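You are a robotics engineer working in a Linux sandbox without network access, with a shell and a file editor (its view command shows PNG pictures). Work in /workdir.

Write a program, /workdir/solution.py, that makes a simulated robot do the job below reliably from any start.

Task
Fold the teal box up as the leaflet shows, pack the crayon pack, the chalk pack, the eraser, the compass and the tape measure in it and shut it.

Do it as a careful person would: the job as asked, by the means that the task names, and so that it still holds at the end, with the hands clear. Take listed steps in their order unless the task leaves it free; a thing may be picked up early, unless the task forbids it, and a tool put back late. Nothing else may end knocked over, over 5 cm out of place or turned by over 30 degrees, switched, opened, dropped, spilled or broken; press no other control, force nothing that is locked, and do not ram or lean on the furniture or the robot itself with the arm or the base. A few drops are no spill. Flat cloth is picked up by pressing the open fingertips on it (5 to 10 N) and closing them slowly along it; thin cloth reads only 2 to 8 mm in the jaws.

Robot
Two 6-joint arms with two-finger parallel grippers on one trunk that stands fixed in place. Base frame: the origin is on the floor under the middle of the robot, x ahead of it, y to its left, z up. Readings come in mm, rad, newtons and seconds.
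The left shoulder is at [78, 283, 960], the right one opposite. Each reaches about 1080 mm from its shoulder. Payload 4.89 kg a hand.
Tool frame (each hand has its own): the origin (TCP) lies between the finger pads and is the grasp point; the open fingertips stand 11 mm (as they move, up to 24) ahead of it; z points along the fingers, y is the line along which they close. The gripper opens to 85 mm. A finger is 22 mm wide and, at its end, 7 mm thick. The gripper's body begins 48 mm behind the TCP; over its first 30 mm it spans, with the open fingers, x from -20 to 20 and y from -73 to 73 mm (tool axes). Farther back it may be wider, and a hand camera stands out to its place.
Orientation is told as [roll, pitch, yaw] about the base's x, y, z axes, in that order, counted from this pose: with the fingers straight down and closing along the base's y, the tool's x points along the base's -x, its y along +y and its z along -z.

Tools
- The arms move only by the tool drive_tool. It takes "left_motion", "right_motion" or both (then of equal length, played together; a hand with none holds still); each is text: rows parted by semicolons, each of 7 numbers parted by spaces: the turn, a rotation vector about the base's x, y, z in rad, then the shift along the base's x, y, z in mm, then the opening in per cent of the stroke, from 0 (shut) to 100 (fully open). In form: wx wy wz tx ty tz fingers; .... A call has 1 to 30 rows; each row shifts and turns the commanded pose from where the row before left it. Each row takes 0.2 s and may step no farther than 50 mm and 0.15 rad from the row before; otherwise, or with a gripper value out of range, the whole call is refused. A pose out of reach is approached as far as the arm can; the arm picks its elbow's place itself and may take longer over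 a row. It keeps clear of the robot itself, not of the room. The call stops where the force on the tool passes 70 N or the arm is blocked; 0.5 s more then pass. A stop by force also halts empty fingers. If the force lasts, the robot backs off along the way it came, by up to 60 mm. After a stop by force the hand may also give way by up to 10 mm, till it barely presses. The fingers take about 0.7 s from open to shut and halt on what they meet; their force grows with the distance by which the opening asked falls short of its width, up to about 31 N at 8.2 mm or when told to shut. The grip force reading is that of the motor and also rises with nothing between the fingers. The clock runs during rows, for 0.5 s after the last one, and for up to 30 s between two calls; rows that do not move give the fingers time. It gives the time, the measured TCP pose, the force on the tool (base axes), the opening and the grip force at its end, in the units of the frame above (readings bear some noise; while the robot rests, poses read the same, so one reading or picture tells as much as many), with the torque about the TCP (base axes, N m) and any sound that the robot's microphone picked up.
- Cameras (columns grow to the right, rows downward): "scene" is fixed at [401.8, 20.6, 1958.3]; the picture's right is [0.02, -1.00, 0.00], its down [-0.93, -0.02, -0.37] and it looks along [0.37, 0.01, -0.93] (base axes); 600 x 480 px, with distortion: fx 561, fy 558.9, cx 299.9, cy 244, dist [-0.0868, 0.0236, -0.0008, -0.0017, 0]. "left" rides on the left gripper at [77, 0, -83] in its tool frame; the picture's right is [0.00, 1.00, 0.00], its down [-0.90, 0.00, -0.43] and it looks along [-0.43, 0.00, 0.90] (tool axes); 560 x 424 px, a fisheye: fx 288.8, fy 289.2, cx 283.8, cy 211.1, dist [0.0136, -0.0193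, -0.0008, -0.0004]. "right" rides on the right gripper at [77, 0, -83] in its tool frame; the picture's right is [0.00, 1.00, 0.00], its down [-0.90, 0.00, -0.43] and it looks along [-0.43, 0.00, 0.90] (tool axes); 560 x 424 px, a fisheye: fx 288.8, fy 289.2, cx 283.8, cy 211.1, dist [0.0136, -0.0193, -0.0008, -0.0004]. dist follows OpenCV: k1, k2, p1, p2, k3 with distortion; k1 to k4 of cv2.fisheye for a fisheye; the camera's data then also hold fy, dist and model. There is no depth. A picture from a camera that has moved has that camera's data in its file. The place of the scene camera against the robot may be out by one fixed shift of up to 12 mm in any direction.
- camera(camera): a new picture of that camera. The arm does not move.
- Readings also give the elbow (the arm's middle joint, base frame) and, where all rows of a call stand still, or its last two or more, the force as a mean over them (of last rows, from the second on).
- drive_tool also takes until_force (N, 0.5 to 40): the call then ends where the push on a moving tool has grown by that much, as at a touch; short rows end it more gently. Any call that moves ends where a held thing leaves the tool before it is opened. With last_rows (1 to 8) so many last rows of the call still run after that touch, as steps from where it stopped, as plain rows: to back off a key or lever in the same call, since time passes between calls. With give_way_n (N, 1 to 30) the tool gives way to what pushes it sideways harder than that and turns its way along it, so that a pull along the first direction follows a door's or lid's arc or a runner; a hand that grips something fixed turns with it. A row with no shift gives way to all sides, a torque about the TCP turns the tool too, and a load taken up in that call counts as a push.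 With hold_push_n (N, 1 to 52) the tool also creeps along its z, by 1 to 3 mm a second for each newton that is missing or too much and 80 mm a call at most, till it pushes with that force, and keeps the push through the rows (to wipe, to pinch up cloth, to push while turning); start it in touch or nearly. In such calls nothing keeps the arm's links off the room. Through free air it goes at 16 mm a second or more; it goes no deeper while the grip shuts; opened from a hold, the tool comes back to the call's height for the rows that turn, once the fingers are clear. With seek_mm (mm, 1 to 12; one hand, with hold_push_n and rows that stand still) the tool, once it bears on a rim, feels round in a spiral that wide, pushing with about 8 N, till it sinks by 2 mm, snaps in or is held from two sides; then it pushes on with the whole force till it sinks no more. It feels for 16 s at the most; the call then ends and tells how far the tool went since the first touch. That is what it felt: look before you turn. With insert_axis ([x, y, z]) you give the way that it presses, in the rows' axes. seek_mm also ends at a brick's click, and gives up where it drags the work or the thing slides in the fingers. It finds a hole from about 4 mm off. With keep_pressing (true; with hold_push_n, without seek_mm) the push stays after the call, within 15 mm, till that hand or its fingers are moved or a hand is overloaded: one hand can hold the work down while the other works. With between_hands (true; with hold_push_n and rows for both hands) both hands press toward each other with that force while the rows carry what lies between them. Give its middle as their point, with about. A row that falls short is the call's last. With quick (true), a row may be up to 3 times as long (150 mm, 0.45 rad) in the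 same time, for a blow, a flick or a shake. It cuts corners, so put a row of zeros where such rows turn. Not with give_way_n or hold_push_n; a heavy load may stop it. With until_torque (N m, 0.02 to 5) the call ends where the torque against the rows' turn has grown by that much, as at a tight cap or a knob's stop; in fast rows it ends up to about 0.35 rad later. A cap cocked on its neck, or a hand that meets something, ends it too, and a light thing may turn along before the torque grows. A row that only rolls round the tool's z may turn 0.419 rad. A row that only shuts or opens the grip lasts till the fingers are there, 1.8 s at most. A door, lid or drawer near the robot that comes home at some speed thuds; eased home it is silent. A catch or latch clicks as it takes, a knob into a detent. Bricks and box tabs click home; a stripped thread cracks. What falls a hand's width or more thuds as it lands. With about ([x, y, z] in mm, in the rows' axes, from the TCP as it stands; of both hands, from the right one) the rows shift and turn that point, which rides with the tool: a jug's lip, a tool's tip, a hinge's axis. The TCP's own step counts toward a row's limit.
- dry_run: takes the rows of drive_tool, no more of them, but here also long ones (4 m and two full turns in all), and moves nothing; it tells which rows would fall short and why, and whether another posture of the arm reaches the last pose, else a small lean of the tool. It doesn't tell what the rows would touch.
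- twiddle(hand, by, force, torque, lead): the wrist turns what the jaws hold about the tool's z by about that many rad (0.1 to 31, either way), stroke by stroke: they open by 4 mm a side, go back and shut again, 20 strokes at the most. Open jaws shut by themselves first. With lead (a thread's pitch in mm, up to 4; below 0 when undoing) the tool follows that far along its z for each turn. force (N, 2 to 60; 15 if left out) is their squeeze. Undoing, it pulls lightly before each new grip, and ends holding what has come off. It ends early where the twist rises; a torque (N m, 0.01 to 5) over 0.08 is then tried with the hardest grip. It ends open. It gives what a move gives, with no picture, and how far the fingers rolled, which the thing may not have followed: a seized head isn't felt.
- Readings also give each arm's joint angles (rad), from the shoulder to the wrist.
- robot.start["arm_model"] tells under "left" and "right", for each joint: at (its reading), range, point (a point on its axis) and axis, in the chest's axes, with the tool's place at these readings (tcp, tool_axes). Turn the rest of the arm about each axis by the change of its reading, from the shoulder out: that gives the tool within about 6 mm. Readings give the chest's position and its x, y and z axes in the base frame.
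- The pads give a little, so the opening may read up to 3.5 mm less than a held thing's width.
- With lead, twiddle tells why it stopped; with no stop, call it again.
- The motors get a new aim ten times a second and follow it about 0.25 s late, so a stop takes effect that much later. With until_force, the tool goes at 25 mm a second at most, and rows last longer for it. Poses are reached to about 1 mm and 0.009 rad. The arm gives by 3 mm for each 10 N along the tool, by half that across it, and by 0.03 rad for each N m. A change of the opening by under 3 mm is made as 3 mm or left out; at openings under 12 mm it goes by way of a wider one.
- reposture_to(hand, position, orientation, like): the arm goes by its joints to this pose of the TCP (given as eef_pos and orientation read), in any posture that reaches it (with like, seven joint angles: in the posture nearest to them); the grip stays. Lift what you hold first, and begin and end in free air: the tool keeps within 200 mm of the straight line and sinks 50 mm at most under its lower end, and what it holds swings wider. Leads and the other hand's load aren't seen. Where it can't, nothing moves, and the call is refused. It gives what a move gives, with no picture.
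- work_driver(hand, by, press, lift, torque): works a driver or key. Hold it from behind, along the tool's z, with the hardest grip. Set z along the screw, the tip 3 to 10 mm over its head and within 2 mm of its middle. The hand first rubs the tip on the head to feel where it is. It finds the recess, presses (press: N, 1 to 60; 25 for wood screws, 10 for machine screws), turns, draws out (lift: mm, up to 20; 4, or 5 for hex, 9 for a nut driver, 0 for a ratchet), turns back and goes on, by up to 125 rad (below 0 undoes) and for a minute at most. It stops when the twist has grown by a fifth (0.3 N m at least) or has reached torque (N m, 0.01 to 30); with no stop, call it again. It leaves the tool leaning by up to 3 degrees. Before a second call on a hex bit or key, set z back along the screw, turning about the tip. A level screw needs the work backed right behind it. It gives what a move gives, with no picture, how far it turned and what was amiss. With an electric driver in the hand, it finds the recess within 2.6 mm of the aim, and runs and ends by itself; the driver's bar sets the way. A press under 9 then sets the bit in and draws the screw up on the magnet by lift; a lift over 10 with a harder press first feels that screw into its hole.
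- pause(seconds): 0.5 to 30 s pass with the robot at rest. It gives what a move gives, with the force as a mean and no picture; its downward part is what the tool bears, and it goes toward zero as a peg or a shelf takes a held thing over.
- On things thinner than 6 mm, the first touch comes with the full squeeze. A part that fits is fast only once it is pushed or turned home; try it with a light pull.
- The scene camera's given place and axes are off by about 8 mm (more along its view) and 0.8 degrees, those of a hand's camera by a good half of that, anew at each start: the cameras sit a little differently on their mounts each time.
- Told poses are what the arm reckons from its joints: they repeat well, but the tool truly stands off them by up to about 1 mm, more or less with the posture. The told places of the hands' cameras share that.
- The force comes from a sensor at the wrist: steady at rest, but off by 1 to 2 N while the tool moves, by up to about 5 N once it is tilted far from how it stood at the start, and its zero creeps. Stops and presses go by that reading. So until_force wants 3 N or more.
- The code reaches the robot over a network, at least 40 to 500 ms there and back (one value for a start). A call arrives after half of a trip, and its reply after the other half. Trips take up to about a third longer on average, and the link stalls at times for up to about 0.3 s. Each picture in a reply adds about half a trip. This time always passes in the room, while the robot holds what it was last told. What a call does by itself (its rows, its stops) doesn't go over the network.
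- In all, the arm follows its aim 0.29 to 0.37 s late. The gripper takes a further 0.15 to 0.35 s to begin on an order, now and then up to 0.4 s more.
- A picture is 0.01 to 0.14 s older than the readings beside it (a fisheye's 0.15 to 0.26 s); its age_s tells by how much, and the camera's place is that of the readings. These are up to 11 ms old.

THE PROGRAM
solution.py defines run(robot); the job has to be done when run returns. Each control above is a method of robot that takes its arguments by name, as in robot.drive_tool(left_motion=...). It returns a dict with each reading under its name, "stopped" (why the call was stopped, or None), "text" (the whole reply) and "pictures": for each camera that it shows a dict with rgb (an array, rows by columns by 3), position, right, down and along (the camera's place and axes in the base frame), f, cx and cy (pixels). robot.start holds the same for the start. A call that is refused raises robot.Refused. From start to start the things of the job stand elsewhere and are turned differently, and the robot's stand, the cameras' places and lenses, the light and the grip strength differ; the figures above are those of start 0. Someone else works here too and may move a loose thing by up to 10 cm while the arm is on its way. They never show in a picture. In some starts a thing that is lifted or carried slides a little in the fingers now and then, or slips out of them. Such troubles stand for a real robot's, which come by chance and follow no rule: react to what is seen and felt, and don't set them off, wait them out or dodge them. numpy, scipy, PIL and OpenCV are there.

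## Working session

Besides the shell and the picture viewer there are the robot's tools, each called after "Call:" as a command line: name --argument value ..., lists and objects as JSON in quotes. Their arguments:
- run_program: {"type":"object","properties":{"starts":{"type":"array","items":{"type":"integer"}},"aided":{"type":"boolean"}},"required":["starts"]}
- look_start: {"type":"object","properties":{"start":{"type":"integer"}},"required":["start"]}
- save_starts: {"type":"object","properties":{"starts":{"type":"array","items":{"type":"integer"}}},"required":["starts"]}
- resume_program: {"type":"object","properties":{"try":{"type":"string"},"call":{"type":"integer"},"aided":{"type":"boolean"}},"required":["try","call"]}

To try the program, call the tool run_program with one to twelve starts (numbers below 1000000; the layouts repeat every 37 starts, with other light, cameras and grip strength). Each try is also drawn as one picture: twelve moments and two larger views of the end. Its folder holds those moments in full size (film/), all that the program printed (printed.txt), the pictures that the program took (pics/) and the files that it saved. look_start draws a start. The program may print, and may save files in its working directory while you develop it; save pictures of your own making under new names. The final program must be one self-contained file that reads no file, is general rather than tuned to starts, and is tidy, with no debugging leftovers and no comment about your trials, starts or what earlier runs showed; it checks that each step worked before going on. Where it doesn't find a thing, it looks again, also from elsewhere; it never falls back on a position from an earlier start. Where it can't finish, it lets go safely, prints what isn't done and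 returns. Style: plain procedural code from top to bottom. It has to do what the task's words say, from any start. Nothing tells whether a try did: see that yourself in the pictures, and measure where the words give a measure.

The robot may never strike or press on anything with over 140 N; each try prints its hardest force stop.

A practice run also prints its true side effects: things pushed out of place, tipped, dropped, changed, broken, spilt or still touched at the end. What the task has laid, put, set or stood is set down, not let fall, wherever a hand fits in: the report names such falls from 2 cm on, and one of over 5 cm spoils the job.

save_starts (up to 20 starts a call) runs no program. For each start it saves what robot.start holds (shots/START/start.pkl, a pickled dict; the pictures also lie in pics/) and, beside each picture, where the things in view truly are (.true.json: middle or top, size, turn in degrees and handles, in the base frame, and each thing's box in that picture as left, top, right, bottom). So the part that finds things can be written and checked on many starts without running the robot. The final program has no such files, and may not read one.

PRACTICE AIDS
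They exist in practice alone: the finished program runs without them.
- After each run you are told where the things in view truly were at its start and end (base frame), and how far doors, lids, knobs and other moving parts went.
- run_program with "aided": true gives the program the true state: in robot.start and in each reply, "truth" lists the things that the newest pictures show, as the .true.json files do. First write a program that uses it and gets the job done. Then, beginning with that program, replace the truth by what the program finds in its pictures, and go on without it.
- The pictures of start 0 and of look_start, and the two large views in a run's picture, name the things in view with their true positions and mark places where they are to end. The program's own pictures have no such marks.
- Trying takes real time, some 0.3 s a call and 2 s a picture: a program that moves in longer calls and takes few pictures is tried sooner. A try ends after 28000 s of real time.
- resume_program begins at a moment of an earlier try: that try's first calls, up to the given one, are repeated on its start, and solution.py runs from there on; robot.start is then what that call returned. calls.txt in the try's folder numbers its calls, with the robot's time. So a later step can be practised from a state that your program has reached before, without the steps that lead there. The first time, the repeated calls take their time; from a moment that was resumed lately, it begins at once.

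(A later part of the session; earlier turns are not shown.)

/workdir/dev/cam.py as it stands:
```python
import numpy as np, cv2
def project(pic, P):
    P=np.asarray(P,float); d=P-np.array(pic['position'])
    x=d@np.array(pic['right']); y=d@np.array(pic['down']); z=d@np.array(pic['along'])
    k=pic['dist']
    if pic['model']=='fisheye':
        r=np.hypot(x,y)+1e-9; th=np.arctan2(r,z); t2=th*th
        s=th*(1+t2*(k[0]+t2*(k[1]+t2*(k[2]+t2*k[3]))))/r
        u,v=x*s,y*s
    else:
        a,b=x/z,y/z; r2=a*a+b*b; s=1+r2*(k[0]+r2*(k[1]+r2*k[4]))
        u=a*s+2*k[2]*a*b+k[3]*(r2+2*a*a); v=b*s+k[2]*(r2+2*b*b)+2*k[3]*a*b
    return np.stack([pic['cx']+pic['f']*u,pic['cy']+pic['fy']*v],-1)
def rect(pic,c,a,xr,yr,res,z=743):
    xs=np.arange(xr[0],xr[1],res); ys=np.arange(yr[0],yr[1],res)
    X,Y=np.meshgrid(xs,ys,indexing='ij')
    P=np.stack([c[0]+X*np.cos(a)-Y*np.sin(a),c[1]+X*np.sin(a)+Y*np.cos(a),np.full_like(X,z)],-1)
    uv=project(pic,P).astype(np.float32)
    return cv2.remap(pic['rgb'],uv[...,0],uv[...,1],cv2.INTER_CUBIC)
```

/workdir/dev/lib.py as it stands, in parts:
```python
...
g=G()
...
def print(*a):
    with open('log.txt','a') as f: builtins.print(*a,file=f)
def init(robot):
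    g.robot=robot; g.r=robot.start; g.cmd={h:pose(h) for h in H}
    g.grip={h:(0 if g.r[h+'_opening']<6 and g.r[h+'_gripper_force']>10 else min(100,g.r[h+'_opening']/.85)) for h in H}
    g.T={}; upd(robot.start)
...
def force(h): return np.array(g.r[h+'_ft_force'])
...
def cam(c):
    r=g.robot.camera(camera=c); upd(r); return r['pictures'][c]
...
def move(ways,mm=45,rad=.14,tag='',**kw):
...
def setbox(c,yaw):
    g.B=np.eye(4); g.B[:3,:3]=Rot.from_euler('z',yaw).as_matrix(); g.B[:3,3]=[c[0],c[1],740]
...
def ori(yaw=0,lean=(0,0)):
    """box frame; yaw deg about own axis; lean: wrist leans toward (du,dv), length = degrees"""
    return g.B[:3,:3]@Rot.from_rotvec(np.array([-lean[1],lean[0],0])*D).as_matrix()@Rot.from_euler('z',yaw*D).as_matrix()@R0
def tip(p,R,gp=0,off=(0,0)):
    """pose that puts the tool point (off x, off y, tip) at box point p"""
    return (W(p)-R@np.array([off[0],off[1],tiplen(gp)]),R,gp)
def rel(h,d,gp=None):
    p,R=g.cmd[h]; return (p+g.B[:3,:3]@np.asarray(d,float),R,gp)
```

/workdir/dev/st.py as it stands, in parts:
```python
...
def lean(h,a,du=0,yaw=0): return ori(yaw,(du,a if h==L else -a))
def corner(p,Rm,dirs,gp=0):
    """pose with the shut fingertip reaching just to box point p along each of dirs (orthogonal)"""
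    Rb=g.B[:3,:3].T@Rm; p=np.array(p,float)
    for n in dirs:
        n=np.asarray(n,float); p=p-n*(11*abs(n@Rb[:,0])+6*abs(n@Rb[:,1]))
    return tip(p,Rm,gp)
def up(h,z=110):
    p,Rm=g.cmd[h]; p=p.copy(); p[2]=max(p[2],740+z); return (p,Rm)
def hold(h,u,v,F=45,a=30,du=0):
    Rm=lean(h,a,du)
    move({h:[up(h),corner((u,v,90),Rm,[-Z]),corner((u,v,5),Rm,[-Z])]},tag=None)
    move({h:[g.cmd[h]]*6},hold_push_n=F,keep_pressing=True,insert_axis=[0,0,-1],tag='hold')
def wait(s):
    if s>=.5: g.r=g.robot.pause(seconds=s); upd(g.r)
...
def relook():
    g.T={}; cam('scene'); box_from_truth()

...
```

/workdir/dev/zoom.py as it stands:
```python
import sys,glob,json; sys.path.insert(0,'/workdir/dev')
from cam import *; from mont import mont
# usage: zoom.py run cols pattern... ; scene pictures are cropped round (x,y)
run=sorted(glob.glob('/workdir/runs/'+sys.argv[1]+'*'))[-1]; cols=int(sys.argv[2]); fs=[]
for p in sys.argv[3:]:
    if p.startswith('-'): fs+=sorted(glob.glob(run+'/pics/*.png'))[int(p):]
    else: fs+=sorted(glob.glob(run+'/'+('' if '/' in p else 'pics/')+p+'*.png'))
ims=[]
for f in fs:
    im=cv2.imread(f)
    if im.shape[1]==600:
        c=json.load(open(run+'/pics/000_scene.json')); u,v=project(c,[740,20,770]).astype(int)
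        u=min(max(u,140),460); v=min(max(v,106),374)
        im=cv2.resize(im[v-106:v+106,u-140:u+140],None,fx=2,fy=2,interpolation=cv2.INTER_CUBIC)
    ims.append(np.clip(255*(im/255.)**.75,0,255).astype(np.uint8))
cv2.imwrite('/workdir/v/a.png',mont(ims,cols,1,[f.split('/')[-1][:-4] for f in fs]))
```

```bash
cd /workdir && python3 - <<'E'
import re
s=open('dev/zoom.py').read()
s=s.replace("c=json.load(open(run+'/pics/000_scene.json'));","c=json.load(open(sorted(glob.glob(run+'/pics/*_scene.json'))[0]));")
open('dev/zoom.py','w').write(s)
E
cat > solution.py <<'E'
import sys; sys.path.insert(0,'/workdir/dev')
from st import *
def run(robot):
    init(robot); setbox((762.3,-54.4),.35*D)
    move({R:[tip((0,-200,130),ori(90))],L:[tip((0,100,130),lean(L,30))]},tag=None); relook()
    hold(L,0,45,35,a=35)
    Rm=ori(90); H0=np.array((0,-78.2,0)); out=-V; Lp=99.8; h=R
    move({h:[up(h),corner(H0+out*(Lp+5)+Z*80,Rm,[-out,-Z]),corner(H0+out*(Lp+5)+Z*4,Rm,[-out,-Z])]},tag=None)
    move({h:[rel(h,(0,0,-8))]},mm=2,until_force=4,tag='table')
    move({h:[rel(h,-out*5-Z*.7)]},tag='at')
    move({h:[rel(h,-out*8)]},tag='pre')
    for k in range(6):
        move({h:[rel(h,Z*6-out*(k*1.2))]},tag='rise',sync=False) if 0 else move({h:[rel(h,Z*6-out*(k*1.2))]},tag='rise')
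    cam('right'); relook()
E
```

```text
(no output)
```

Call:
resume_program --try "012_start3" --call 50 --aided true

```text
start 3: the program ran to its end; ended at 156 s after 16 calls; force stops 0; side effects: kit box is still touched; kit box inner is still touched; picture: runs/014_start3/film.png
truly, at the start (base frame, mm): teal box middle [812.0, -67.0, 741.0], turned 0.0 degrees; crayon pack middle [844.0, 332.0, 749.0], turned 158.0 degrees; teal box inside top [812.0, -66.0, 743.0], turned 0.0 degrees; chalk pack middle [738.0, 352.0, 750.0], turned -94.0 degrees; eraser middle [911.0, -321.0, 748.0], turned -29.0 degrees; compass middle [814.0, -328.0, 748.0], turned 69.0 degrees; tape measure middle [950.0, -482.0, 749.0], turned -7.0 degrees; teal box left lid wing middle [698.0, 132.0, 741.0], turned to 0.0 degrees (shut 90.0, open 0.0); teal box left back ear middle [687.0, 33.0, 741.0], turned to 0.0 degrees (shut 90.0, open 0.0); teal box left front ear middle [686.0, -169.0, 741.0], turned to -0.0 degrees (shut 90.0, open 0.0); teal box inner wall middle [811.0, -223.0, 741.0], turned to -0.0 degrees (shut 90.0, open 0.0); teal box wall top middle [811.0, -196.0, 741.0], turned to -0.0 degrees (shut 90.0, open 0.0); teal box left side middle [686.0, -67.0, 741.0], turned to 0.0 degrees (shut 90.0, open 0.0); teal box front wall middle [811.0, -168.0, 741.0], turned to -0.0 degrees (shut 90.0, open 0.0); teal box lid middle [813.0, 129.0, 741.0], turned to 0.0 degrees (shut 90.0, open 0.0); teal box lid flap middle [813.0, 220.0, 741.0], turned to 0.0 degrees (shut 90.0, open 0.0)
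truly, at the end (base frame, mm): teal box middle [764.0, -53.0, 741.0], turned 0.0 degrees; crayon pack middle [844.0, 332.0, 749.0], turned 158.0 degrees; teal box inside top [764.0, -51.0, 743.0], turned 0.0 degrees; eraser middle [911.0, -321.0, 748.0], turned -29.0 degrees; compass middle [814.0, -328.0, 748.0], turned 69.0 degrees; tape measure middle [950.0, -482.0, 749.0], turned -7.0 degrees; teal box back wall middle [764.0, 48.0, 742.0], turned to 0.4 degrees (shut 90.0, open 0.0); teal box inner wall middle [764.0, -197.0, 763.0], turned to 46.3 degrees (shut 90.0, open 0.0); teal box wall top middle [764.0, -181.0, 742.0], turned to 12.5 degrees (shut 90.0, open 0.0); teal box right back ear middle [848.0, 28.0, 772.0], turned to 73.9 degrees (shut 90.0, open 0.0); teal box left back ear middle [680.0, 28.0, 772.0], turned to 72.2 degrees (shut 90.0, open 0.0); teal box front wall middle [764.0, -154.0, 741.0], turned to -0.1 degrees (shut 90.0, open 0.0); teal box left front ear middle [683.0, -132.0, 773.0], turned to 78.7 degrees (shut 90.0, open 0.0); teal box right front ear middle [846.0, -132.0, 773.0], turned to 77.5 degrees (shut 90.0, open 0.0); teal box right side middle [873.0, -53.0, 764.0], turned to 72.3 degrees (shut 90.0, open 0.0); teal box left side middle [655.0, -53.0, 765.0], turned to 72.6 degrees (shut 90.0, open 0.0)
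truly, parts that move: teal box left lid wing turns from 90 (shut) to 0 (open) degrees: 0 at the start, 0 to 0 on the way, 0 at the end; teal box left back ear turns from 90 (shut) to 0 (open) degrees: 0 at the start, 0 to 72.2 on the way, 72.2 at the end; teal box left front ear turns from 90 (shut) to 0 (open) degrees: -0 at the start, -0 to 78.8 on the way, 78.7 at the end; teal box inner wall turns from 90 (shut) to 0 (open) degrees: -0 at the start, -0 to 46.3 on the way, 46.3 at the end; teal box wall top turns from 90 (shut) to 0 (open) degrees: -0 at the start, -0 to 14.9 on the way, 12.5 at the end; teal box left side turns from 90 (shut) to 0 (open) degrees: 0 at the start, 0 to 72.6 on the way, 72.6 at the end; teal box front wall turns from 90 (shut) to 0 (open) degrees: -0 at the start, -0.1 to 2.4 on the way, -0.1 at the end; teal box lid turns from 90 (shut) to 0 (open) degrees: 0 at the start, -0.4 to 0 on the way, -0.4 at the end
```

```bash
cd /workdir && cat $(ls -d runs/* | tail -1)/log.txt | sed -E 's/[LR](back|front)ear=[0-9-]+ //g' | cut -c1-200
```

```text
box [762.3 -54.3] 0.27469111086704817 7
[142] hold l: p[ 0.3 59.3 24.1] e[0. 0. 0.] F[-6.6  1.2 34.4] o0.0 Lside=73 Rside=72 box [762.0, -56.0, 741.0] 0.0 t0
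[146] table r: p[   0.6 -193.9   24.7] e[0. 0. 0.] F[-0.9  0.1  1.6] o0.0 Lside=73 Rside=72 box [763.0, -56.0, 741.0] 0.0 t0 stopped in row 4 (right hand): the force on the tool changed by as much as 
[147] at r: p[   0.3 -190.2   24.6] e[-0.4 -1.3  0.6] F[-0.5 -4.7  3.4] o0.0 Lside=73 Rside=72 box [763.0, -56.0, 741.0] 0.0 t0
[148] pre r: p[   1.  -188.1   24.8] e[ 0.4 -7.2  0.8] F[ -0.6 -21.1   3.3] o0.0 Lside=73 Rside=72 box [763.0, -54.0, 741.0] 0.0 t0
[150] rise r: p[   1.2 -187.5   29.4] e[ 0.6 -6.6 -0.6] F[  0.4 -18.2   0.1] o0.0 frontwall=2 Lside=73 Rside=72 walltop=1 box [764.0, -54.0, 741.0] 0.0 t0
[151] rise r: p[   1.3 -186.2   36. ] e[ 0.7 -6.5  0. ] F[  1.8 -18.6   1.5] o0.0 frontwall=2 innerwall=4 Lside=73 Rside=72 walltop=4 box [764.0, -54.0, 741.0] 0.0 t0
[152] rise r: p[   1.  -184.    43.5] e[ 0.4 -6.7  1.5] F[  1.  -18.5   3. ] o0.0 frontwall=1 innerwall=10 Lside=73 Rside=72 walltop=10 box [764.0, -53.0, 741.0] 0.0 t0
[153] rise r: p[   1.2 -180.5   49.8] e[ 0.6 -6.8  1.8] F[  0.  -19.6   5. ] o0.0 innerwall=16 Lside=73 Rside=72 walltop=15 box [764.0, -53.0, 741.0] 0.0 t0
[154] rise r: p[   1.1 -174.8   58.2] e[ 0.5 -5.9  4.2] F[ -1.2 -17.1   8.6] o0.0 innerwall=28 Lside=73 Rside=72 walltop=15 box [764.0, -53.0, 741.0] 0.0 t0
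[155] rise r: p[   1.2 -165.8   64. ] e[ 0.5 -2.9  4. ] F[ -0.2 -10.5   8.1] o0.0 innerwall=46 Rside=72 walltop=13 box [764.0, -53.0, 741.0] 0.0 t0
box [763.8 -51.5] 0.0219502422842878 7
```

```bash
cd /workdir && cat >> dev/st.py <<'E'

def liftchain(h,H0,out,Lp,Rm,F=8,th=40):
    H0=np.array(H0,float)
    move({h:[up(h),corner(H0+out*(Lp+5)+Z*80,Rm,[-out,-Z]),corner(H0+out*(Lp+5)+Z*4,Rm,[-out,-Z])]},tag=None)
    move({h:[rel(h,(0,0,-8))]},mm=2,until_force=4,tag='table')
    move({h:[rel(h,-out*4-Z*.7)]},tag='at')
    p0=g.cmd[h][0]; Bm=g.B[:3,:3]
    way=[g.cmd[h]]*5+[(p0+Bm@(-out*Lp*(1-np.cos(t*D))+Z*(Lp*np.sin(t*D))),Rm) for t in np.linspace(th/8,th,8)]
    move({h:way},hold_push_n=F,insert_axis=list(Bm@-out),tag='lift')
def jaw(pt,w,a,side=1,u=0,h=R):
    """pose with the tip edge of the pad on that side (+1: toward +v) at (v,z); opening w, wrist leaning a toward -v"""
    Rm=ori(0,(0,-a)); return tip((u,pt[0],pt[1]),Rm,w/.85,off=(0,side*w/2))
E
cat > solution.py <<'E'
import sys; sys.path.insert(0,'/workdir/dev')
from st import *
def run(robot):
    init(robot); setbox((762.3,-54.4),.35*D)
    move({R:[tip((0,-200,130),ori(90))],L:[tip((0,100,130),lean(L,30))]},tag=None); relook()
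    hold(L,0,50,25,a=35)
    Rm=ori(90); H0=np.array((0,-78.2,0)); out=-V; Lp=99.8; h=R
    liftchain(R,H0,out,Lp,Rm,F=8,th=42)
    for v,z in ((-145,68),(-135,70),(-120,74),(-100,78),(-80,80)):
        move({h:[corner((0,v,z),Rm,[V,-Z])]},tag=f'push{v}')
    wait(3)
    move({h:[corner((0,-150,80),Rm,[V,-Z])]},tag='back'); relook()
    move({h:[jaw((-165,90),60,25)]},tag='turned')
    for v,z,w,a in ((-100,80,60,25),(-80,82,60,25),(-65,82,60,25),(-50,76,60,25),(-42,66,56,25),(-38,54,50,25),(-39,42,44,18),(-44,28,38,8),(-48,22,32,0)):
        move({h:[jaw((v,z),w,a)]},tag=f'roll{v},{z}')
    cam('right'); cam('left')
    for w in (26,20,14):
        move({h:[jaw((-79.7,20),w,0,-1)]},tag=f'close{w}')
    p=jaw((-79.7,20),9,0,-1)
    move({h:[(p[0],p[1],0)]*4},tag='pinch')
    move({h:[(p[0],p[1],40)]*4},tag='open')
    move({h:[up(h,130)]},tag='up')
    cam('right'); relook()
E
cat > dev/l <<'E'
#!/bin/bash
cat $(ls -d /workdir/runs/* | tail -${2:-1} | head -1)/log.txt | sed -E "s/${1:-XXXX}//g; s/ t0//; s/, 741.0\]/]/; s/stopped in row.*changed by.*/UF/" | cut -c1-${W:-230}
E
chmod +x dev/l
```

```text
(no output)
```

Call:
resume_program --try "012_start3" --call 50 --aided true

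```text
start 3: the program ran to its end; ended at 191 s after 36 calls; force stops 0; side effects: kit box is still touched; picture: runs/015_start3/film.png
truly, at the start (base frame, mm): teal box middle [812.0, -67.0, 741.0], turned 0.0 degrees; crayon pack middle [844.0, 332.0, 749.0], turned 158.0 degrees; teal box inside top [812.0, -66.0, 743.0], turned 0.0 degrees; chalk pack middle [738.0, 352.0, 750.0], turned -94.0 degrees; eraser middle [911.0, -321.0, 748.0], turned -29.0 degrees; compass middle [814.0, -328.0, 748.0], turned 69.0 degrees; tape measure middle [950.0, -482.0, 749.0], turned -7.0 degrees; teal box left lid wing middle [698.0, 132.0, 741.0], turned to 0.0 degrees (shut 90.0, open 0.0); teal box left back ear middle [687.0, 33.0, 741.0], turned to 0.0 degrees (shut 90.0, open 0.0); teal box left front ear middle [686.0, -169.0, 741.0], turned to -0.0 degrees (shut 90.0, open 0.0); teal box inner wall middle [811.0, -223.0, 741.0], turned to -0.0 degrees (shut 90.0, open 0.0); teal box wall top middle [811.0, -196.0, 741.0], turned to -0.0 degrees (shut 90.0, open 0.0); teal box left side middle [686.0, -67.0, 741.0], turned to 0.0 degrees (shut 90.0, open 0.0); teal box front wall middle [811.0, -168.0, 741.0], turned to -0.0 degrees (shut 90.0, open 0.0); teal box lid middle [813.0, 129.0, 741.0], turned to 0.0 degrees (shut 90.0, open 0.0); teal box lid flap middle [813.0, 220.0, 741.0], turned to 0.0 degrees (shut 90.0, open 0.0)
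truly, at the end (base frame, mm): teal box middle [764.0, -56.0, 741.0], turned 0.0 degrees; crayon pack middle [844.0, 332.0, 749.0], turned 158.0 degrees; teal box inside top [764.0, -54.0, 743.0], turned 0.0 degrees; eraser middle [911.0, -321.0, 748.0], turned -29.0 degrees; compass middle [814.0, -328.0, 748.0], turned 69.0 degrees; tape measure middle [950.0, -482.0, 749.0], turned -7.0 degrees; teal box back wall middle [763.0, 45.0, 741.0], turned to 0.2 degrees (shut 90.0, open 0.0); teal box left back ear middle [679.0, 25.0, 772.0], turned to 72.2 degrees (shut 90.0, open 0.0); teal box right back ear middle [848.0, 25.0, 772.0], turned to 73.9 degrees (shut 90.0, open 0.0); teal box right front ear middle [845.0, -135.0, 773.0], turned to 77.5 degrees (shut 90.0, open 0.0); teal box left front ear middle [682.0, -135.0, 773.0], turned to 78.7 degrees (shut 90.0, open 0.0); teal box left side middle [655.0, -56.0, 765.0], turned to 72.6 degrees (shut 90.0, open 0.0); teal box right side middle [872.0, -56.0, 764.0], turned to 72.3 degrees (shut 90.0, open 0.0); teal box front wall middle [764.0, -157.0, 742.0], turned to 0.1 degrees (shut 90.0, open 0.0); teal box lid middle [763.0, 140.0, 742.0], turned to -0.2 degrees (shut 90.0, open 0.0); teal box wall top middle [764.0, -184.0, 742.0], turned to -0.0 degrees (shut 90.0, open 0.0)
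truly, parts that move: teal box left lid wing turns from 90 (shut) to 0 (open) degrees: 0 at the start, 0 to 0 on the way, 0 at the end; teal box left back ear turns from 90 (shut) to 0 (open) degrees: 0 at the start, 0 to 72.2 on the way, 72.2 at the end; teal box left front ear turns from 90 (shut) to 0 (open) degrees: -0 at the start, -0 to 78.8 on the way, 78.7 at the end; teal box inner wall turns from 90 (shut) to 0 (open) degrees: -0 at the start, -0 to 0.1 on the way, 0.1 at the end; teal box wall top turns from 90 (shut) to 0 (open) degrees: -0 at the start, -0 to -0 on the way, -0 at the end; teal box left side turns from 90 (shut) to 0 (open) degrees: 0 at the start, 0 to 72.6 on the way, 72.6 at the end; teal box front wall turns from 90 (shut) to 0 (open) degrees: -0 at the start, -0 to 0.1 on the way, 0.1 at the end; teal box lid turns from 90 (shut) to 0 (open) degrees: 0 at the start, -0.2 to 0 on the way, -0.2 at the end
```

```bash
cd /workdir && dev/l '[LR]backear=[0-9-]+ '; python3 dev/zoom.py 015 2 -4
```

```text
box [762.3 -54.3] 0.27469111086704817 7
[142] hold l: p[-0.4 63.6 24.2] e[0. 0. 0.] F[-6.5  1.  25.2] o0.0 Lfrontear=79 Lside=73 Rside=72 box [762.0, -56.0] 0.0
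[146] table r: p[   0.4 -194.1   24.7] e[0. 0. 0.] F[-0.8  0.3  1.6] o0.0 Lside=73 Rside=72 box [763.0, -56.0] 0.0 UF
[148] at r: p[   0.2 -190.2   24.6] e[-0.3 -0.1  0.6] F[ 0.4 -1.8  1. ] o0.0 Lside=73 Rside=72 box [763.0, -56.0] 0.0
[151] lift r: p[   0.4 -163.    90.8] e[0. 0. 0.] F[ 0.3 -0.5 -0.2] o0.0 Lside=73 Rfrontear=78 Rside=72 box [763.0, -56.0] 0.0
[152] push-145 r: p[  -0.1 -156.    92.3] e[-0.1 -0.  -0.2] F[ 0.3 -0.1  0. ] o0.0 Lfrontear=79 Lside=73 Rfrontear=78 box [763.0, -56.0] 0.0
[153] push-135 r: p[  -0.4 -146.    94.6] e[-0.4 -0.   0.1] F[-0.2 -0.6 -0.3] o0.0 Lfrontear=79 Lside=73 Rfrontear=78 box [763.0, -56.0] 0.0
[154] push-120 r: p[  -0.3 -130.9   98.4] e[-0.3  0.1 -0.1] F[ 0.3  0.2 -0.1] o0.0 Lfrontear=79 Lside=73 Rfrontear=78 box [763.0, -56.0] 0.0
[156] push-100 r: p[  -0.3 -111.1  101.9] e[-0.3 -0.1 -0.6] F[ 0.3  0.1 -0.1] o0.0 Lfrontear=79 Lside=73 Rfrontear=78 box [763.0, -56.0] 0.0
[157] push-80 r: p[  0.2 -90.6 104.9] e[0.2 0.4 0.4] F[ 0.3 -0.3  0. ] o0.0 Lfrontear=79 Lside=73 Rfrontear=78 box [763.0, -56.0] 0.0
[162] back r: p[  -0.3 -161.1  104.1] e[-0.3 -0.1 -0.4] F[ 0.7 -0.4 -0.1] o0.0 Lside=73 Rside=72 box [763.0, -56.0] 0.0
box [763.3 -54.3] 0.15457838085574055 9
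[165] turned r: p[   0.9 -200.5   93.8] e[ 0.9 -0.5 -0.3] F[ 0.8  0.6 -0.7] o59.5 Lside=73 Rside=72 box [763.0, -56.0] 0.0
[167] roll-100,80 r: p[   0.2 -135.8   83.4] e[ 0.2 -0.8 -0.7] F[ 1.5  0.7 -0.6] o59.5 Lfrontear=79 Lside=73 Rfrontear=78 box [763.0, -56.0] 0.0
[168] roll-80,82 r: p[   0.6 -116.    85.7] e[ 0.6 -1.  -0.4] F[ 1.2  0.2 -1. ] o59.5 Lfrontear=79 Lside=73 Rfrontear=78 box [763.0, -56.0] 0.0
[169] roll-65,82 r: p[   0.8 -100.3   85.2] e[ 0.8 -0.3 -0.9] F[ 0.9 -0.2 -1. ] o59.5 Lfrontear=79 Lside=73 Rfrontear=78 box [763.0, -56.0] 0.0
[170] roll-50,76 r: p[  0.4 -85.4  79.6] e[ 0.4 -0.4 -0.5] F[ 1.1  0.7 -1. ] o59.5 Lfrontear=79 Lside=73 Rfrontear=78 box [763.0, -56.0] 0.0
[172] roll-42,66 r: p[  0.3 -76.1  70.9] e[ 0.3 -0.6 -0.7] F[ 1.2  0.6 -0.4] o55.5 Lfrontear=79 Lside=73 Rfrontear=78 box [763.0, -56.0] 0.0
[174] roll-38,54 r: p[  0.3 -70.3  61.2] e[ 0.3 -1.1 -0.6] F[ 1.2  0.4 -0.7] o49.6 Lfrontear=79 Lside=73 Rfrontear=78 box [763.0, -56.0] 0.0
[175] roll-39,42 r: p[  0.6 -66.7  55.2] e[ 0.6 -0.2 -0.3] F[ 0.7  0.6 -0.5] o43.7 Lfrontear=79 Lside=73 Rfrontear=78 box [763.0, -56.0] 0.0
[177] roll-44,28 r: p[  1.  -66.4  46.8] e[ 1.  -0.5 -0.5] F[0.4 0.3 0.2] o37.5 Lfrontear=79 Lside=73 Rfrontear=78 box [763.0, -56.0] 0.0
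[179] roll-48,22 r: p[  0.5 -64.7  44. ] e[ 0.5 -0.7 -0.8] F[ 0.8 -0.2 -0.3] o31.6 Lfrontear=79 Rfrontear=78 Rside=72 box [763.0, -56.0] 0.0
[182] close26 r: p[  1.1 -66.8  42.4] e[ 1.1 -0.1 -1. ] F[ 0.6 -0.1 -0.1] o25.7 Lfrontear=79 Lside=73 Rfrontear=78 Rside=72 box [764.0, -56.0] 0.0
[183] close20 r: p[  1.  -70.8  43.3] e[ 1.  -1.1 -0.7] F[ 0.5  0.1 -0.1] o19.5 Lfrontear=79 Lside=73 Rfrontear=78 Rside=72 box [764.0, -56.0] 0.0
[185] close14 r: p[  1.  -73.2  43.5] e[ 1.  -0.5 -0.6] F[ 0.1 -0.   0.5] o13.6 Lfrontear=79 Lside=73 Rfrontear=78 Rside=72 box [764.0, -56.0] 0.0
[187] pinch r: p[  0.9 -76.2  43.4] e[ 0.9 -1.  -0.9] F[0.7 0.2 0.1] o0.0 Lfrontear=79 Lside=73 Rfrontear=78 Rside=72 box [764.0, -56.0] 0.0
[189] open r: p[  0.5 -76.1  44.1] e[ 0.5 -0.9 -0.2] F[ 0.5  0.1 -0.1] o34.1 Lfrontear=79 Lside=73 Rfrontear=78 Rside=72 box [764.0, -56.0] 0.0
[190] up r: p[  0.7 -75.6 129.2] e[ 0.7 -0.4 -0.8] F[ 0.6 -0.  -0.4] o34.1 Lfrontear=79 Lside=73 Rfrontear=78 Rside=72 box [764.0, -56.0] 0.0
box [763.6 -54.3] 0.1809398962647693 8
```

View /workdir/v/a.png

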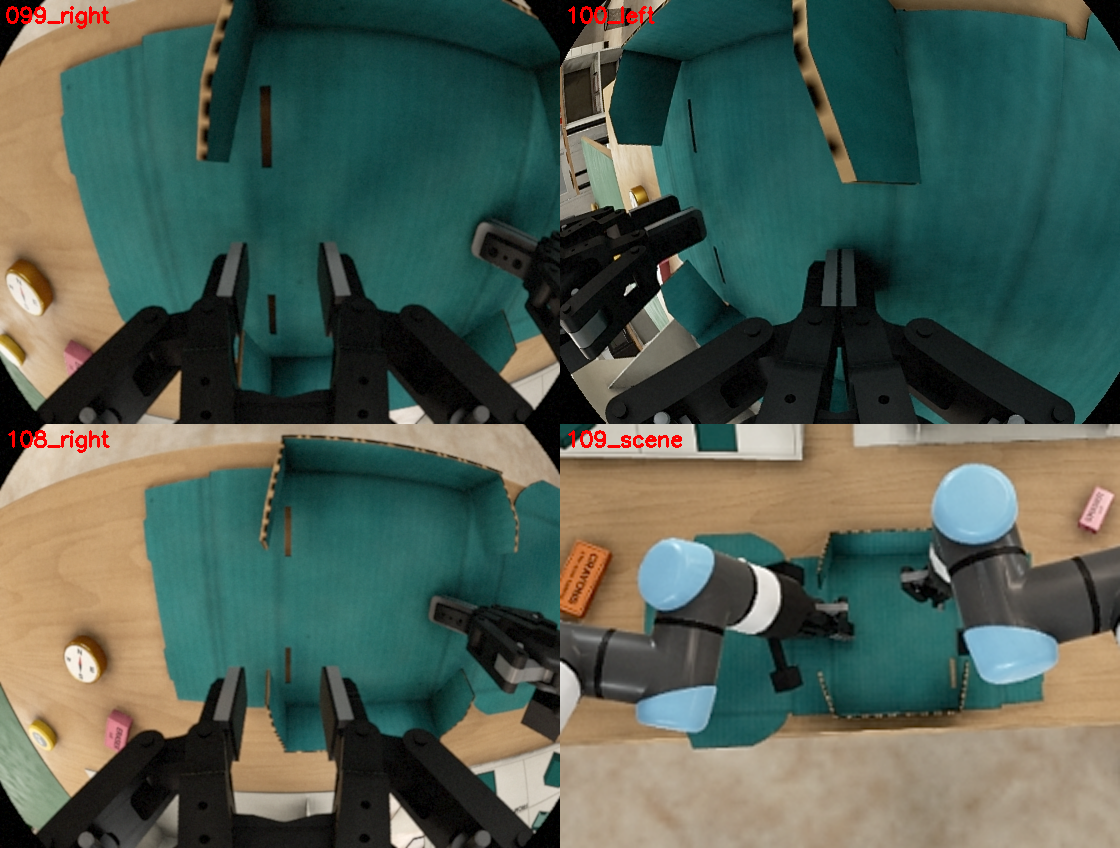

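```bash
cd /workdir && cat > solution.py <<'E'
import sys; sys.path.insert(0,'/workdir/dev')
from st import *
def run(robot):
    init(robot); setbox((762.3,-54.4),.35*D)
    move({R:[tip((0,-200,130),ori(90))],L:[tip((0,100,130),lean(L,30))]},tag=None); relook()
    hold(L,0,50,25,a=35)
    Rm=ori(90); H0=np.array((0,-78.2,0)); out=-V; Lp=99.8; h=R
    move({h:[up(h),corner(H0+out*(Lp+5)+Z*80,Rm,[-out,-Z]),corner(H0+out*(Lp+5)+Z*4,Rm,[-out,-Z])]},tag=None)
    def home(z=-.7):
        move({h:[rel(h,out*10),corner(H0+out*(Lp+5)+Z*3,Rm,[-out,-Z]),corner(H0+out*(Lp+5)+Z*z,Rm,[-out,-Z])]},tag=None)
    for pre,z,mm in ((3,-.7,45),(5,-.7,45),(7,-.7,45),(5,-.7,3),(5,-2,45),(5,1,45)):
        home(z)
        move({h:[rel(h,-out*(5+pre))]},tag=f'pre {pre} {z} {mm}',sync=False)
        move({h:[rel(h,Z*14-out*1)]},tag='rise',mm=mm,sync=False)
    for F in (8,14):
        home()
        move({h:[rel(h,-out*4)]},tag='at')
        move({h:[g.cmd[h]]*5},hold_push_n=F,insert_axis=list(g.B[:3,:3]@V),tag=f'hp{F}')
        print(g.r['text'][:300])
        move({h:[g.cmd[h]]*8+[rel(h,Z*3),rel(h,Z*6),rel(h,Z*10),rel(h,Z*14)]},hold_push_n=F,insert_axis=list(g.B[:3,:3]@V),tag=f'hp{F} rise')
E
sed -i 's/^def move(ways,mm=45,rad=.14,tag=.., *\*\*kw):/def move(ways,mm=45,rad=.14,tag="",sync=True,**kw):/; s/and kw.get(.sync.,True)/and sync/' dev/lib.py; grep -n "sync" dev/lib.py
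```

```text
39:def move(ways,mm=45,rad=.14,tag="",sync=True,**kw):
58:        if np.linalg.norm(pose(h)[0]-g.cmd[h][0])>3 and np.linalg.norm(force(h))<3 and sync: g.cmd[h]=(pose(h)[0],g.cmd[h][1])
```

Call:
resume_program --try "012_start3" --call 50 --aided true

```text
start 3: the program ran to its end; ended at 184 s after 31 calls; force stops 0; side effects: kit box is still touched; kit box inner is still touched; picture: runs/016_start3/film.png
truly, at the start (base frame, mm): teal box middle [812.0, -67.0, 741.0], turned 0.0 degrees; crayon pack middle [844.0, 332.0, 749.0], turned 158.0 degrees; teal box inside top [812.0, -66.0, 743.0], turned 0.0 degrees; chalk pack middle [738.0, 352.0, 750.0], turned -94.0 degrees; eraser middle [911.0, -321.0, 748.0], turned -29.0 degrees; compass middle [814.0, -328.0, 748.0], turned 69.0 degrees; tape measure middle [950.0, -482.0, 749.0], turned -7.0 degrees; teal box left lid wing middle [698.0, 132.0, 741.0], turned to 0.0 degrees (shut 90.0, open 0.0); teal box left back ear middle [687.0, 33.0, 741.0], turned to 0.0 degrees (shut 90.0, open 0.0); teal box left front ear middle [686.0, -169.0, 741.0], turned to -0.0 degrees (shut 90.0, open 0.0); teal box inner wall middle [811.0, -223.0, 741.0], turned to -0.0 degrees (shut 90.0, open 0.0); teal box wall top middle [811.0, -196.0, 741.0], turned to -0.0 degrees (shut 90.0, open 0.0); teal box left side middle [686.0, -67.0, 741.0], turned to 0.0 degrees (shut 90.0, open 0.0); teal box front wall middle [811.0, -168.0, 741.0], turned to -0.0 degrees (shut 90.0, open 0.0); teal box lid middle [813.0, 129.0, 741.0], turned to 0.0 degrees (shut 90.0, open 0.0); teal box lid flap middle [813.0, 220.0, 741.0], turned to 0.0 degrees (shut 90.0, open 0.0)
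truly, at the end (base frame, mm): teal box middle [764.0, -53.0, 741.0], turned 0.0 degrees; crayon pack middle [844.0, 332.0, 749.0], turned 158.0 degrees; teal box inside top [764.0, -52.0, 743.0], turned 0.0 degrees; eraser middle [911.0, -321.0, 748.0], turned -29.0 degrees; compass middle [814.0, -328.0, 748.0], turned 69.0 degrees; tape measure middle [950.0, -482.0, 749.0], turned -7.0 degrees; teal box back wall middle [764.0, 47.0, 742.0], turned to 0.3 degrees (shut 90.0, open 0.0); teal box inner wall middle [764.0, -208.0, 752.0], turned to 4.1 degrees (shut 90.0, open 0.0); teal box wall top middle [764.0, -181.0, 746.0], turned to 4.7 degrees (shut 90.0, open 0.0); teal box right back ear middle [848.0, 27.0, 772.0], turned to 73.9 degrees (shut 90.0, open 0.0); teal box left back ear middle [680.0, 28.0, 772.0], turned to 72.2 degrees (shut 90.0, open 0.0); teal box front wall middle [764.0, -154.0, 744.0], turned to 4.7 degrees (shut 90.0, open 0.0); teal box right side middle [873.0, -53.0, 764.0], turned to 72.3 degrees (shut 90.0, open 0.0); teal box left side middle [655.0, -54.0, 765.0], turned to 72.6 degrees (shut 90.0, open 0.0); teal box lid middle [763.0, 143.0, 742.0], turned to -0.3 degrees (shut 90.0, open 0.0); teal box left front ear middle [683.0, -133.0, 773.0], turned to 78.7 degrees (shut 90.0, open 0.0)
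truly, parts that move: teal box left lid wing turns from 90 (shut) to 0 (open) degrees: 0 at the start, 0 to 0 on the way, 0 at the end; teal box left back ear turns from 90 (shut) to 0 (open) degrees: 0 at the start, 0 to 72.2 on the way, 72.2 at the end; teal box left front ear turns from 90 (shut) to 0 (open) degrees: -0 at the start, -0 to 78.8 on the way, 78.7 at the end; teal box inner wall turns from 90 (shut) to 0 (open) degrees: -0 at the start, -0 to 4.2 on the way, 4.1 at the end; teal box wall top turns from 90 (shut) to 0 (open) degrees: -0 at the start, -0 to 4.7 on the way, 4.7 at the end; teal box left side turns from 90 (shut) to 0 (open) degrees: 0 at the start, 0 to 72.6 on the way, 72.6 at the end; teal box front wall turns from 90 (shut) to 0 (open) degrees: -0 at the start, -0 to 5.4 on the way, 4.7 at the end; teal box lid turns from 90 (shut) to 0 (open) degrees: 0 at the start, -0.3 to 0 on the way, -0.3 at the end
```

```bash
cd /workdir && dev/l '[LR](backear|frontear|side)=[0-9-]+ '
```

```text
box [762.3 -54.3] 0.27469111086704817 7
[142] hold l: p[ 0.3 64.2 24.2] e[0. 0. 0.] F[-6.4  1.2 25.4] o0.0 box [762.0, -56.0] 0.0
[147] pre 3 -0.7 45 r: p[   0.5 -189.8   24.6] e[ 0.5 -3.8  0.8] F[ -0.8 -11.2   4.3] o0.0 box [763.0, -56.0] 0.0
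[148] rise r: p[   0.7 -188.3   37.1] e[ 0.7 -3.3 -0.7] F[  1.2 -10.   -0.3] o0.0 frontwall=4 innerwall=3 walltop=3 box [763.0, -55.0] 0.0
[151] pre 5 -0.7 45 r: p[   0.6 -189.    24.7] e[ 0.6 -5.   0.9] F[ -1.2 -15.3   5. ] o0.0 innerwall=1 walltop=1 box [763.0, -55.0] 0.0
[152] rise r: p[   0.7 -187.5   37. ] e[ 0.7 -4.5 -0.8] F[  0.9 -12.2   0.3] o0.0 frontwall=4 innerwall=4 walltop=4 box [763.0, -55.0] 0.0
[155] pre 7 -0.7 45 r: p[   0.4 -188.1   24.7] e[ 0.4 -6.1  0.9] F[ -1.4 -17.5   5.4] o0.0 innerwall=1 walltop=1 box [763.0, -54.0] 0.0
[156] rise r: p[   0.7 -185.9   37.4] e[ 0.7 -4.9 -0.4] F[  0.5 -14.1   0.8] o0.0 frontwall=4 innerwall=4 walltop=5 box [763.0, -54.0] 0.0
[158] pre 5 -0.7 3 r: p[   0.5 -187.5   24.4] e[ 0.5 -3.5  0.6] F[ -1.  -11.4   4.5] o0.0 innerwall=1 walltop=1 box [764.0, -54.0] 0.0
[160] rise r: p[   0.4 -186.6   36.8] e[ 0.4 -3.6 -1. ] F[ 1.4 -9.7  0.3] o0.0 frontwall=5 innerwall=3 walltop=4 box [764.0, -54.0] 0.0
[163] pre 5 -2 45 r: p[   0.6 -187.7   24.5] e[ 0.6 -3.7  2. ] F[ -1.2 -12.7   7.1] o0.0 innerwall=1 walltop=1 box [764.0, -54.0] 0.0
[164] rise r: p[   0.5 -186.5   35.9] e[ 0.5 -3.5 -0.6] F[  0.6 -10.7   0.2] o0.0 frontwall=4 innerwall=3 walltop=4 box [764.0, -54.0] 0.0
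[167] pre 5 1 45 r: p[   0.3 -187.9   24.6] e[ 0.3 -3.9 -0.9] F[ -0.8 -10.6   0.4] o0.0 innerwall=1 walltop=1 box [764.0, -54.0] 0.0
[168] rise r: p[   0.2 -186.3   38.8] e[ 0.2 -3.3 -0.7] F[  0.8 -10.5   0.8] o0.0 frontwall=5 innerwall=4 walltop=4 box [764.0, -54.0] 0.0
[170] at r: p[   0.2 -190.1   24.6] e[ 0.2 -0.1  0.8] F[ 0.4 -2.5  3.8] o0.0 innerwall=1 walltop=1 box [764.0, -54.0] 0.0
[172] hp8 r: p[   0.4 -187.9   24.7] e[0. 0. 0.] F[ 0.3 -6.4  4.4] o0.0 innerwall=1 walltop=1 box [764.0, -54.0] 0.0
clock: 172.3
left_eef_pos: [763.8, 12.0, 764.1]
left_orientation: [-0.618, -0.007, -0.002]
left_ft_force: [-1.2, 5.7, 24.0]
left_mean force: [-1.12, 5.85, 24.05]
left_still pressing with: 25
left_wrist_torque: [-0.01, 0.05, 0.03]
left_opening: 0.0
left_gripper_force: 26.9
left_joint angles: [0.185, 
[176] hp8 rise r: p[   0.4 -187.    37. ] e[0. 0. 0.] F[ 2.  -5.4  0.1] o0.0 frontwall=5 innerwall=2 walltop=3 box [764.0, -54.0] 0.0
[178] at r: p[  -0.2 -188.7   24.6] e[-0.2  1.3  0.8] F[-0.1 -1.3  1.4] o0.0 innerwall=1 walltop=1 box [764.0, -54.0] 0.0
[180] hp14 r: p[   0.1 -187.5   24.5] e[0. 0. 0.] F[ -0.5 -12.9   2.1] o0.0 innerwall=1 walltop=1 box [764.0, -54.0] 0.0
clock: 180.2
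left_eef_pos: [763.9, 12.1, 764.1]
left_orientation: [-0.616, -0.007, 0.0]
left_ft_force: [-0.9, 6.3, 24.2]
left_mean force: [-1.04, 6.25, 24.15]
left_still pressing with: 25
left_wrist_torque: [-0.02, 0.07, 0.0]
left_opening: 0.0
left_gripper_force: 27.4
left_joint angles: [0.185, 0.95
[184] hp14 rise r: p[   0.2 -186.3   38.3] e[0. 0. 0.] F[  0.1 -11.4   0.6] o0.0 frontwall=5 innerwall=4 walltop=5 box [764.0, -53.0] 0.0
```

```bash
cd /workdir && cat >> dev/st.py <<'E'
def liftchain(h,H0,out,Lp,Rm,F=11,th=42,n=8,trace=False):
    H0=np.array(H0,float); Bm=g.B[:3,:3]
    move({h:[up(h),corner(H0+out*(Lp+6)+Z*80,Rm,[-out,-Z]),corner(H0+out*(Lp+6)+Z*5,Rm,[-out,-Z]),corner(H0+out*(Lp+6)-Z*.3,Rm,[-out,-Z]),corner(H0+out*(Lp-2)-Z*.3,Rm,[-out,-Z])]},tag='at',sync=False)
    for k in range(4):
        f=force(h)@(Bm@out)
        if f>F-2: break
        move({h:[rel(h,-out*min(4,(F-f)/2))]},tag='more',sync=False)
    p0=g.cmd[h][0]
    way=[(p0+Bm@(-out*Lp*(1-np.cos(t*D))+Z*(Lp*np.sin(t*D))),Rm) for t in np.linspace(th/n,th,n)]
    if trace:
        for w in way: move({h:[w]},tag='lift',sync=False)
    else: move({h:way},tag='lift',sync=False)
E
python3 - <<'E'
s=open('/workdir/runs/015_start3/solution.py').read()
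s=s.replace("F=8,th=42)","F=11,th=42,trace=True)")
open('/workdir/solution.py','w').write(s)
E
```

```text
(no output)
```

Call:
resume_program --try "012_start3" --call 50 --aided true

```text
start 3: the program ran to its end; ended at 194 s after 41 calls; force stops 0; side effects: kit box is still touched; picture: runs/017_start3/film.png
truly, at the start (base frame, mm): teal box middle [812.0, -67.0, 741.0], turned 0.0 degrees; crayon pack middle [844.0, 332.0, 749.0], turned 158.0 degrees; teal box inside top [812.0, -66.0, 743.0], turned 0.0 degrees; chalk pack middle [738.0, 352.0, 750.0], turned -94.0 degrees; eraser middle [911.0, -321.0, 748.0], turned -29.0 degrees; compass middle [814.0, -328.0, 748.0], turned 69.0 degrees; tape measure middle [950.0, -482.0, 749.0], turned -7.0 degrees; teal box left lid wing middle [698.0, 132.0, 741.0], turned to 0.0 degrees (shut 90.0, open 0.0); teal box left back ear middle [687.0, 33.0, 741.0], turned to 0.0 degrees (shut 90.0, open 0.0); teal box left front ear middle [686.0, -169.0, 741.0], turned to -0.0 degrees (shut 90.0, open 0.0); teal box inner wall middle [811.0, -223.0, 741.0], turned to -0.0 degrees (shut 90.0, open 0.0); teal box wall top middle [811.0, -196.0, 741.0], turned to -0.0 degrees (shut 90.0, open 0.0); teal box left side middle [686.0, -67.0, 741.0], turned to 0.0 degrees (shut 90.0, open 0.0); teal box front wall middle [811.0, -168.0, 741.0], turned to -0.0 degrees (shut 90.0, open 0.0); teal box lid middle [813.0, 129.0, 741.0], turned to 0.0 degrees (shut 90.0, open 0.0); teal box lid flap middle [813.0, 220.0, 741.0], turned to 0.0 degrees (shut 90.0, open 0.0)
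truly, at the end (base frame, mm): teal box middle [763.0, -56.0, 741.0], turned 0.0 degrees; crayon pack middle [844.0, 332.0, 749.0], turned 158.0 degrees; teal box inside top [763.0, -54.0, 743.0], turned 0.0 degrees; eraser middle [911.0, -321.0, 748.0], turned -29.0 degrees; compass middle [814.0, -328.0, 748.0], turned 69.0 degrees; tape measure middle [950.0, -482.0, 749.0], turned -7.0 degrees; teal box back wall middle [763.0, 45.0, 741.0], turned to 0.2 degrees (shut 90.0, open 0.0); teal box right back ear middle [847.0, 25.0, 772.0], turned to 73.9 degrees (shut 90.0, open 0.0); teal box left back ear middle [679.0, 25.0, 772.0], turned to 72.2 degrees (shut 90.0, open 0.0); teal box right front ear middle [845.0, -135.0, 773.0], turned to 77.5 degrees (shut 90.0, open 0.0); teal box left front ear middle [682.0, -135.0, 773.0], turned to 78.7 degrees (shut 90.0, open 0.0); teal box right side middle [872.0, -56.0, 764.0], turned to 72.3 degrees (shut 90.0, open 0.0); teal box left side middle [655.0, -56.0, 765.0], turned to 72.6 degrees (shut 90.0, open 0.0); teal box front wall middle [764.0, -157.0, 742.0], turned to 0.2 degrees (shut 90.0, open 0.0); teal box lid middle [763.0, 140.0, 742.0], turned to -0.2 degrees (shut 90.0, open 0.0); teal box wall top middle [764.0, -184.0, 742.0], turned to -0.1 degrees (shut 90.0, open 0.0)
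truly, parts that move: teal box left lid wing turns from 90 (shut) to 0 (open) degrees: 0 at the start, 0 to 0 on the way, 0 at the end; teal box left back ear turns from 90 (shut) to 0 (open) degrees: 0 at the start, 0 to 72.2 on the way, 72.2 at the end; teal box left front ear turns from 90 (shut) to 0 (open) degrees: -0 at the start, -0 to 78.8 on the way, 78.7 at the end; teal box inner wall turns from 90 (shut) to 0 (open) degrees: -0 at the start, -0 to 6.6 on the way, 0.1 at the end; teal box wall top turns from 90 (shut) to 0 (open) degrees: -0 at the start, -0.1 to 7.4 on the way, -0.1 at the end; teal box left side turns from 90 (shut) to 0 (open) degrees: 0 at the start, 0 to 72.6 on the way, 72.6 at the end; teal box front wall turns from 90 (shut) to 0 (open) degrees: -0 at the start, -0 to 8.4 on the way, 0.2 at the end; teal box lid turns from 90 (shut) to 0 (open) degrees: 0 at the start, -0.2 to 0 on the way, -0.2 at the end
```

```bash
cd /workdir && dev/l '[LR]backear=[0-9-]+ | e\[[^]]*\]'; python3 dev/zoom.py 017 2 -4
```

```text
box [762.3 -54.3] 0.27469111086704817 7
[142] hold l: p[ 0.3 64.2 24.2] F[-6.4  1.2 25.4] o0.0 Lfrontear=79 Lside=73 Rside=72 box [762.0, -56.0] 0.0
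[144] at r: p[  -0.1 -189.8   24.8] F[-0.5 -9.4  1.7] o0.0 Lside=73 Rside=72 box [763.0, -56.0] 0.0
[145] lift r: p[   0.2 -189.2   33.3] F[ 0.7 -9.5 -0.4] o0.0 frontwall=3 innerwall=2 Lside=73 Rside=72 walltop=2 box [763.0, -56.0] 0.0
[146] lift r: p[  -0.  -187.8   42.4] F[ 1.2 -7.9  0. ] o0.0 frontwall=6 innerwall=4 Lside=73 Rside=72 walltop=4 box [763.0, -56.0] 0.0
[148] lift r: p[   0.1 -185.3   51.4] F[ 0.8 -8.2  0.5] o0.0 frontwall=8 innerwall=7 Lside=73 Rside=72 walltop=7 box [763.0, -56.0] 0.0
[150] lift r: p[   0.4 -179.5   60. ] F[-0.1 -0.6 -0.3] o0.0 Lside=73 Rside=72 box [763.0, -56.0] 0.0
[151] lift r: p[   0.1 -176.5   67.8] F[ 0.2 -0.2 -0.3] o0.0 Lfrontear=79 Lside=73 Rside=72 box [763.0, -56.0] 0.0
[152] lift r: p[   0.6 -171.6   76.6] F[ 0.4  0.3 -0.6] o0.0 Lside=73 Rfrontear=78 Rside=72 box [763.0, -56.0] 0.0
[153] lift r: p[   0.6 -166.9   83.9] F[ 0.6 -0.3 -0.4] o0.0 Lfrontear=79 Lside=73 Rside=72 box [763.0, -56.0] 0.0
[154] lift r: p[   0.4 -160.8   90.5] F[ 0.4 -0.5 -0.5] o0.0 Lfrontear=79 Rfrontear=78 Rside=72 box [763.0, -56.0] 0.0
[155] push-145 r: p[   0.3 -156.    91.9] F[ 0.3 -0.5  0. ] o0.0 Lfrontear=79 Rfrontear=78 Rside=72 box [763.0, -56.0] 0.0
[156] push-135 r: p[   0.6 -146.2   94.1] F[ 0.5 -0.2 -0.4] o0.0 Lfrontear=79 Rfrontear=78 Rside=72 box [763.0, -56.0] 0.0
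[157] push-120 r: p[   0.8 -131.    98. ] F[ 0.5  0.1 -0.3] o0.0 Lfrontear=79 Rfrontear=78 Rside=72 box [763.0, -56.0] 0.0
[158] push-100 r: p[   0.2 -111.   102. ] F[ 0.1 -0.2 -0.1] o0.0 Lfrontear=79 Rfrontear=78 Rside=72 box [763.0, -56.0] 0.0
[160] push-80 r: p[  0.9 -90.5 104.4] F[ 0.4 -0.4 -0.3] o0.0 Lfrontear=79 Rfrontear=78 Rside=72 box [763.0, -56.0] 0.0
[165] back r: p[   0.9 -160.9  104. ] F[ 0.6 -0.   0. ] o0.0 Lside=73 Rside=72 box [763.0, -56.0] 0.0
box [763.3 -54. ] 0.22863174888647148 9
[168] turned r: p[   1.2 -200.    93.7] F[ 1.1  0.7 -0.5] o59.5 Lside=73 Rside=72 box [763.0, -56.0] 0.0
[170] roll-100,80 r: p[   0.8 -134.1   83.4] F[ 1.3  0.2 -0.9] o59.5 Lfrontear=79 Rfrontear=78 Rside=72 box [763.0, -56.0] 0.0
[171] roll-80,82 r: p[   1.2 -114.7   85.1] F[ 1.2  0.2 -0.5] o59.5 Lfrontear=79 Rfrontear=78 Rside=72 box [763.0, -56.0] 0.0
[172] roll-65,82 r: p[  1.3 -99.8  85.2] F[ 1.5  0.8 -0.8] o59.5 Lfrontear=79 Rfrontear=78 Rside=72 box [763.0, -56.0] 0.0
[173] roll-50,76 r: p[  0.6 -84.8  79.5] F[ 1.1  0.3 -0.7] o59.5 Lfrontear=79 Rfrontear=78 Rside=72 box [763.0, -56.0] 0.0
[175] roll-42,66 r: p[  1.1 -74.8  70.6] F[ 0.9  0.5 -0.1] o55.5 Lfrontear=79 Rfrontear=78 Rside=72 box [763.0, -56.0] 0.0
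[177] roll-38,54 r: p[  1.  -68.9  60.9] F[ 1.5  0.5 -0.3] o49.6 Lfrontear=79 Rfrontear=78 Rside=72 box [763.0, -56.0] 0.0
[178] roll-39,42 r: p[  0.8 -66.   55.4] F[ 0.8  0.4 -0.4] o43.7 Lfrontear=79 Rfrontear=78 Rside=72 box [763.0, -56.0] 0.0
[180] roll-44,28 r: p[  1.  -65.4  47.1] F[ 0.3  0.4 -0.1] o37.5 Lfrontear=79 Rfrontear=78 Rside=72 box [763.0, -56.0] 0.0
[182] roll-48,22 r: p[  1.  -63.2  43.9] F[ 0.4 -0.3  0.2] o31.6 Lfrontear=79 Rfrontear=78 Rside=72 box [763.0, -56.0] 0.0
[185] close26 r: p[  1.1 -66.2  42.5] F[0.6 0.3 0.5] o25.7 Lfrontear=79 Lside=73 Rfrontear=78 Rside=72 box [763.0, -56.0] 0.0
[186] close20 r: p[  0.9 -69.1  43.8] F[0.6 0.1 0.1] o19.5 Lfrontear=79 Lside=73 Rfrontear=78 Rside=72 box [763.0, -56.0] 0.0
[188] close14 r: p[  0.6 -72.   43.5] F[0.5 0.2 0. ] o13.6 Lfrontear=79 Lside=73 Rfrontear=78 Rside=72 box [763.0, -56.0] 0.0
[190] pinch r: p[  0.6 -74.7  43.8] F[0.5 0.2 0.4] o0.0 Lfrontear=79 Lside=73 Rfrontear=78 Rside=72 box [763.0, -56.0] 0.0
[192] open r: p[  0.7 -74.6  43.8] F[ 0.1  0.2 -0.1] o34.1 Lfrontear=79 Lside=73 Rfrontear=78 Rside=72 box [763.0, -56.0] 0.0
[194] up r: p[  0.7 -74.8 129.7] F[ 0.4  0.5 -0.3] o34.1 Lfrontear=79 Lside=73 Rfrontear=78 Rside=72 box [763.0, -56.0] 0.0
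box [763.4 -54.1] 0.18264712201106054 8
```

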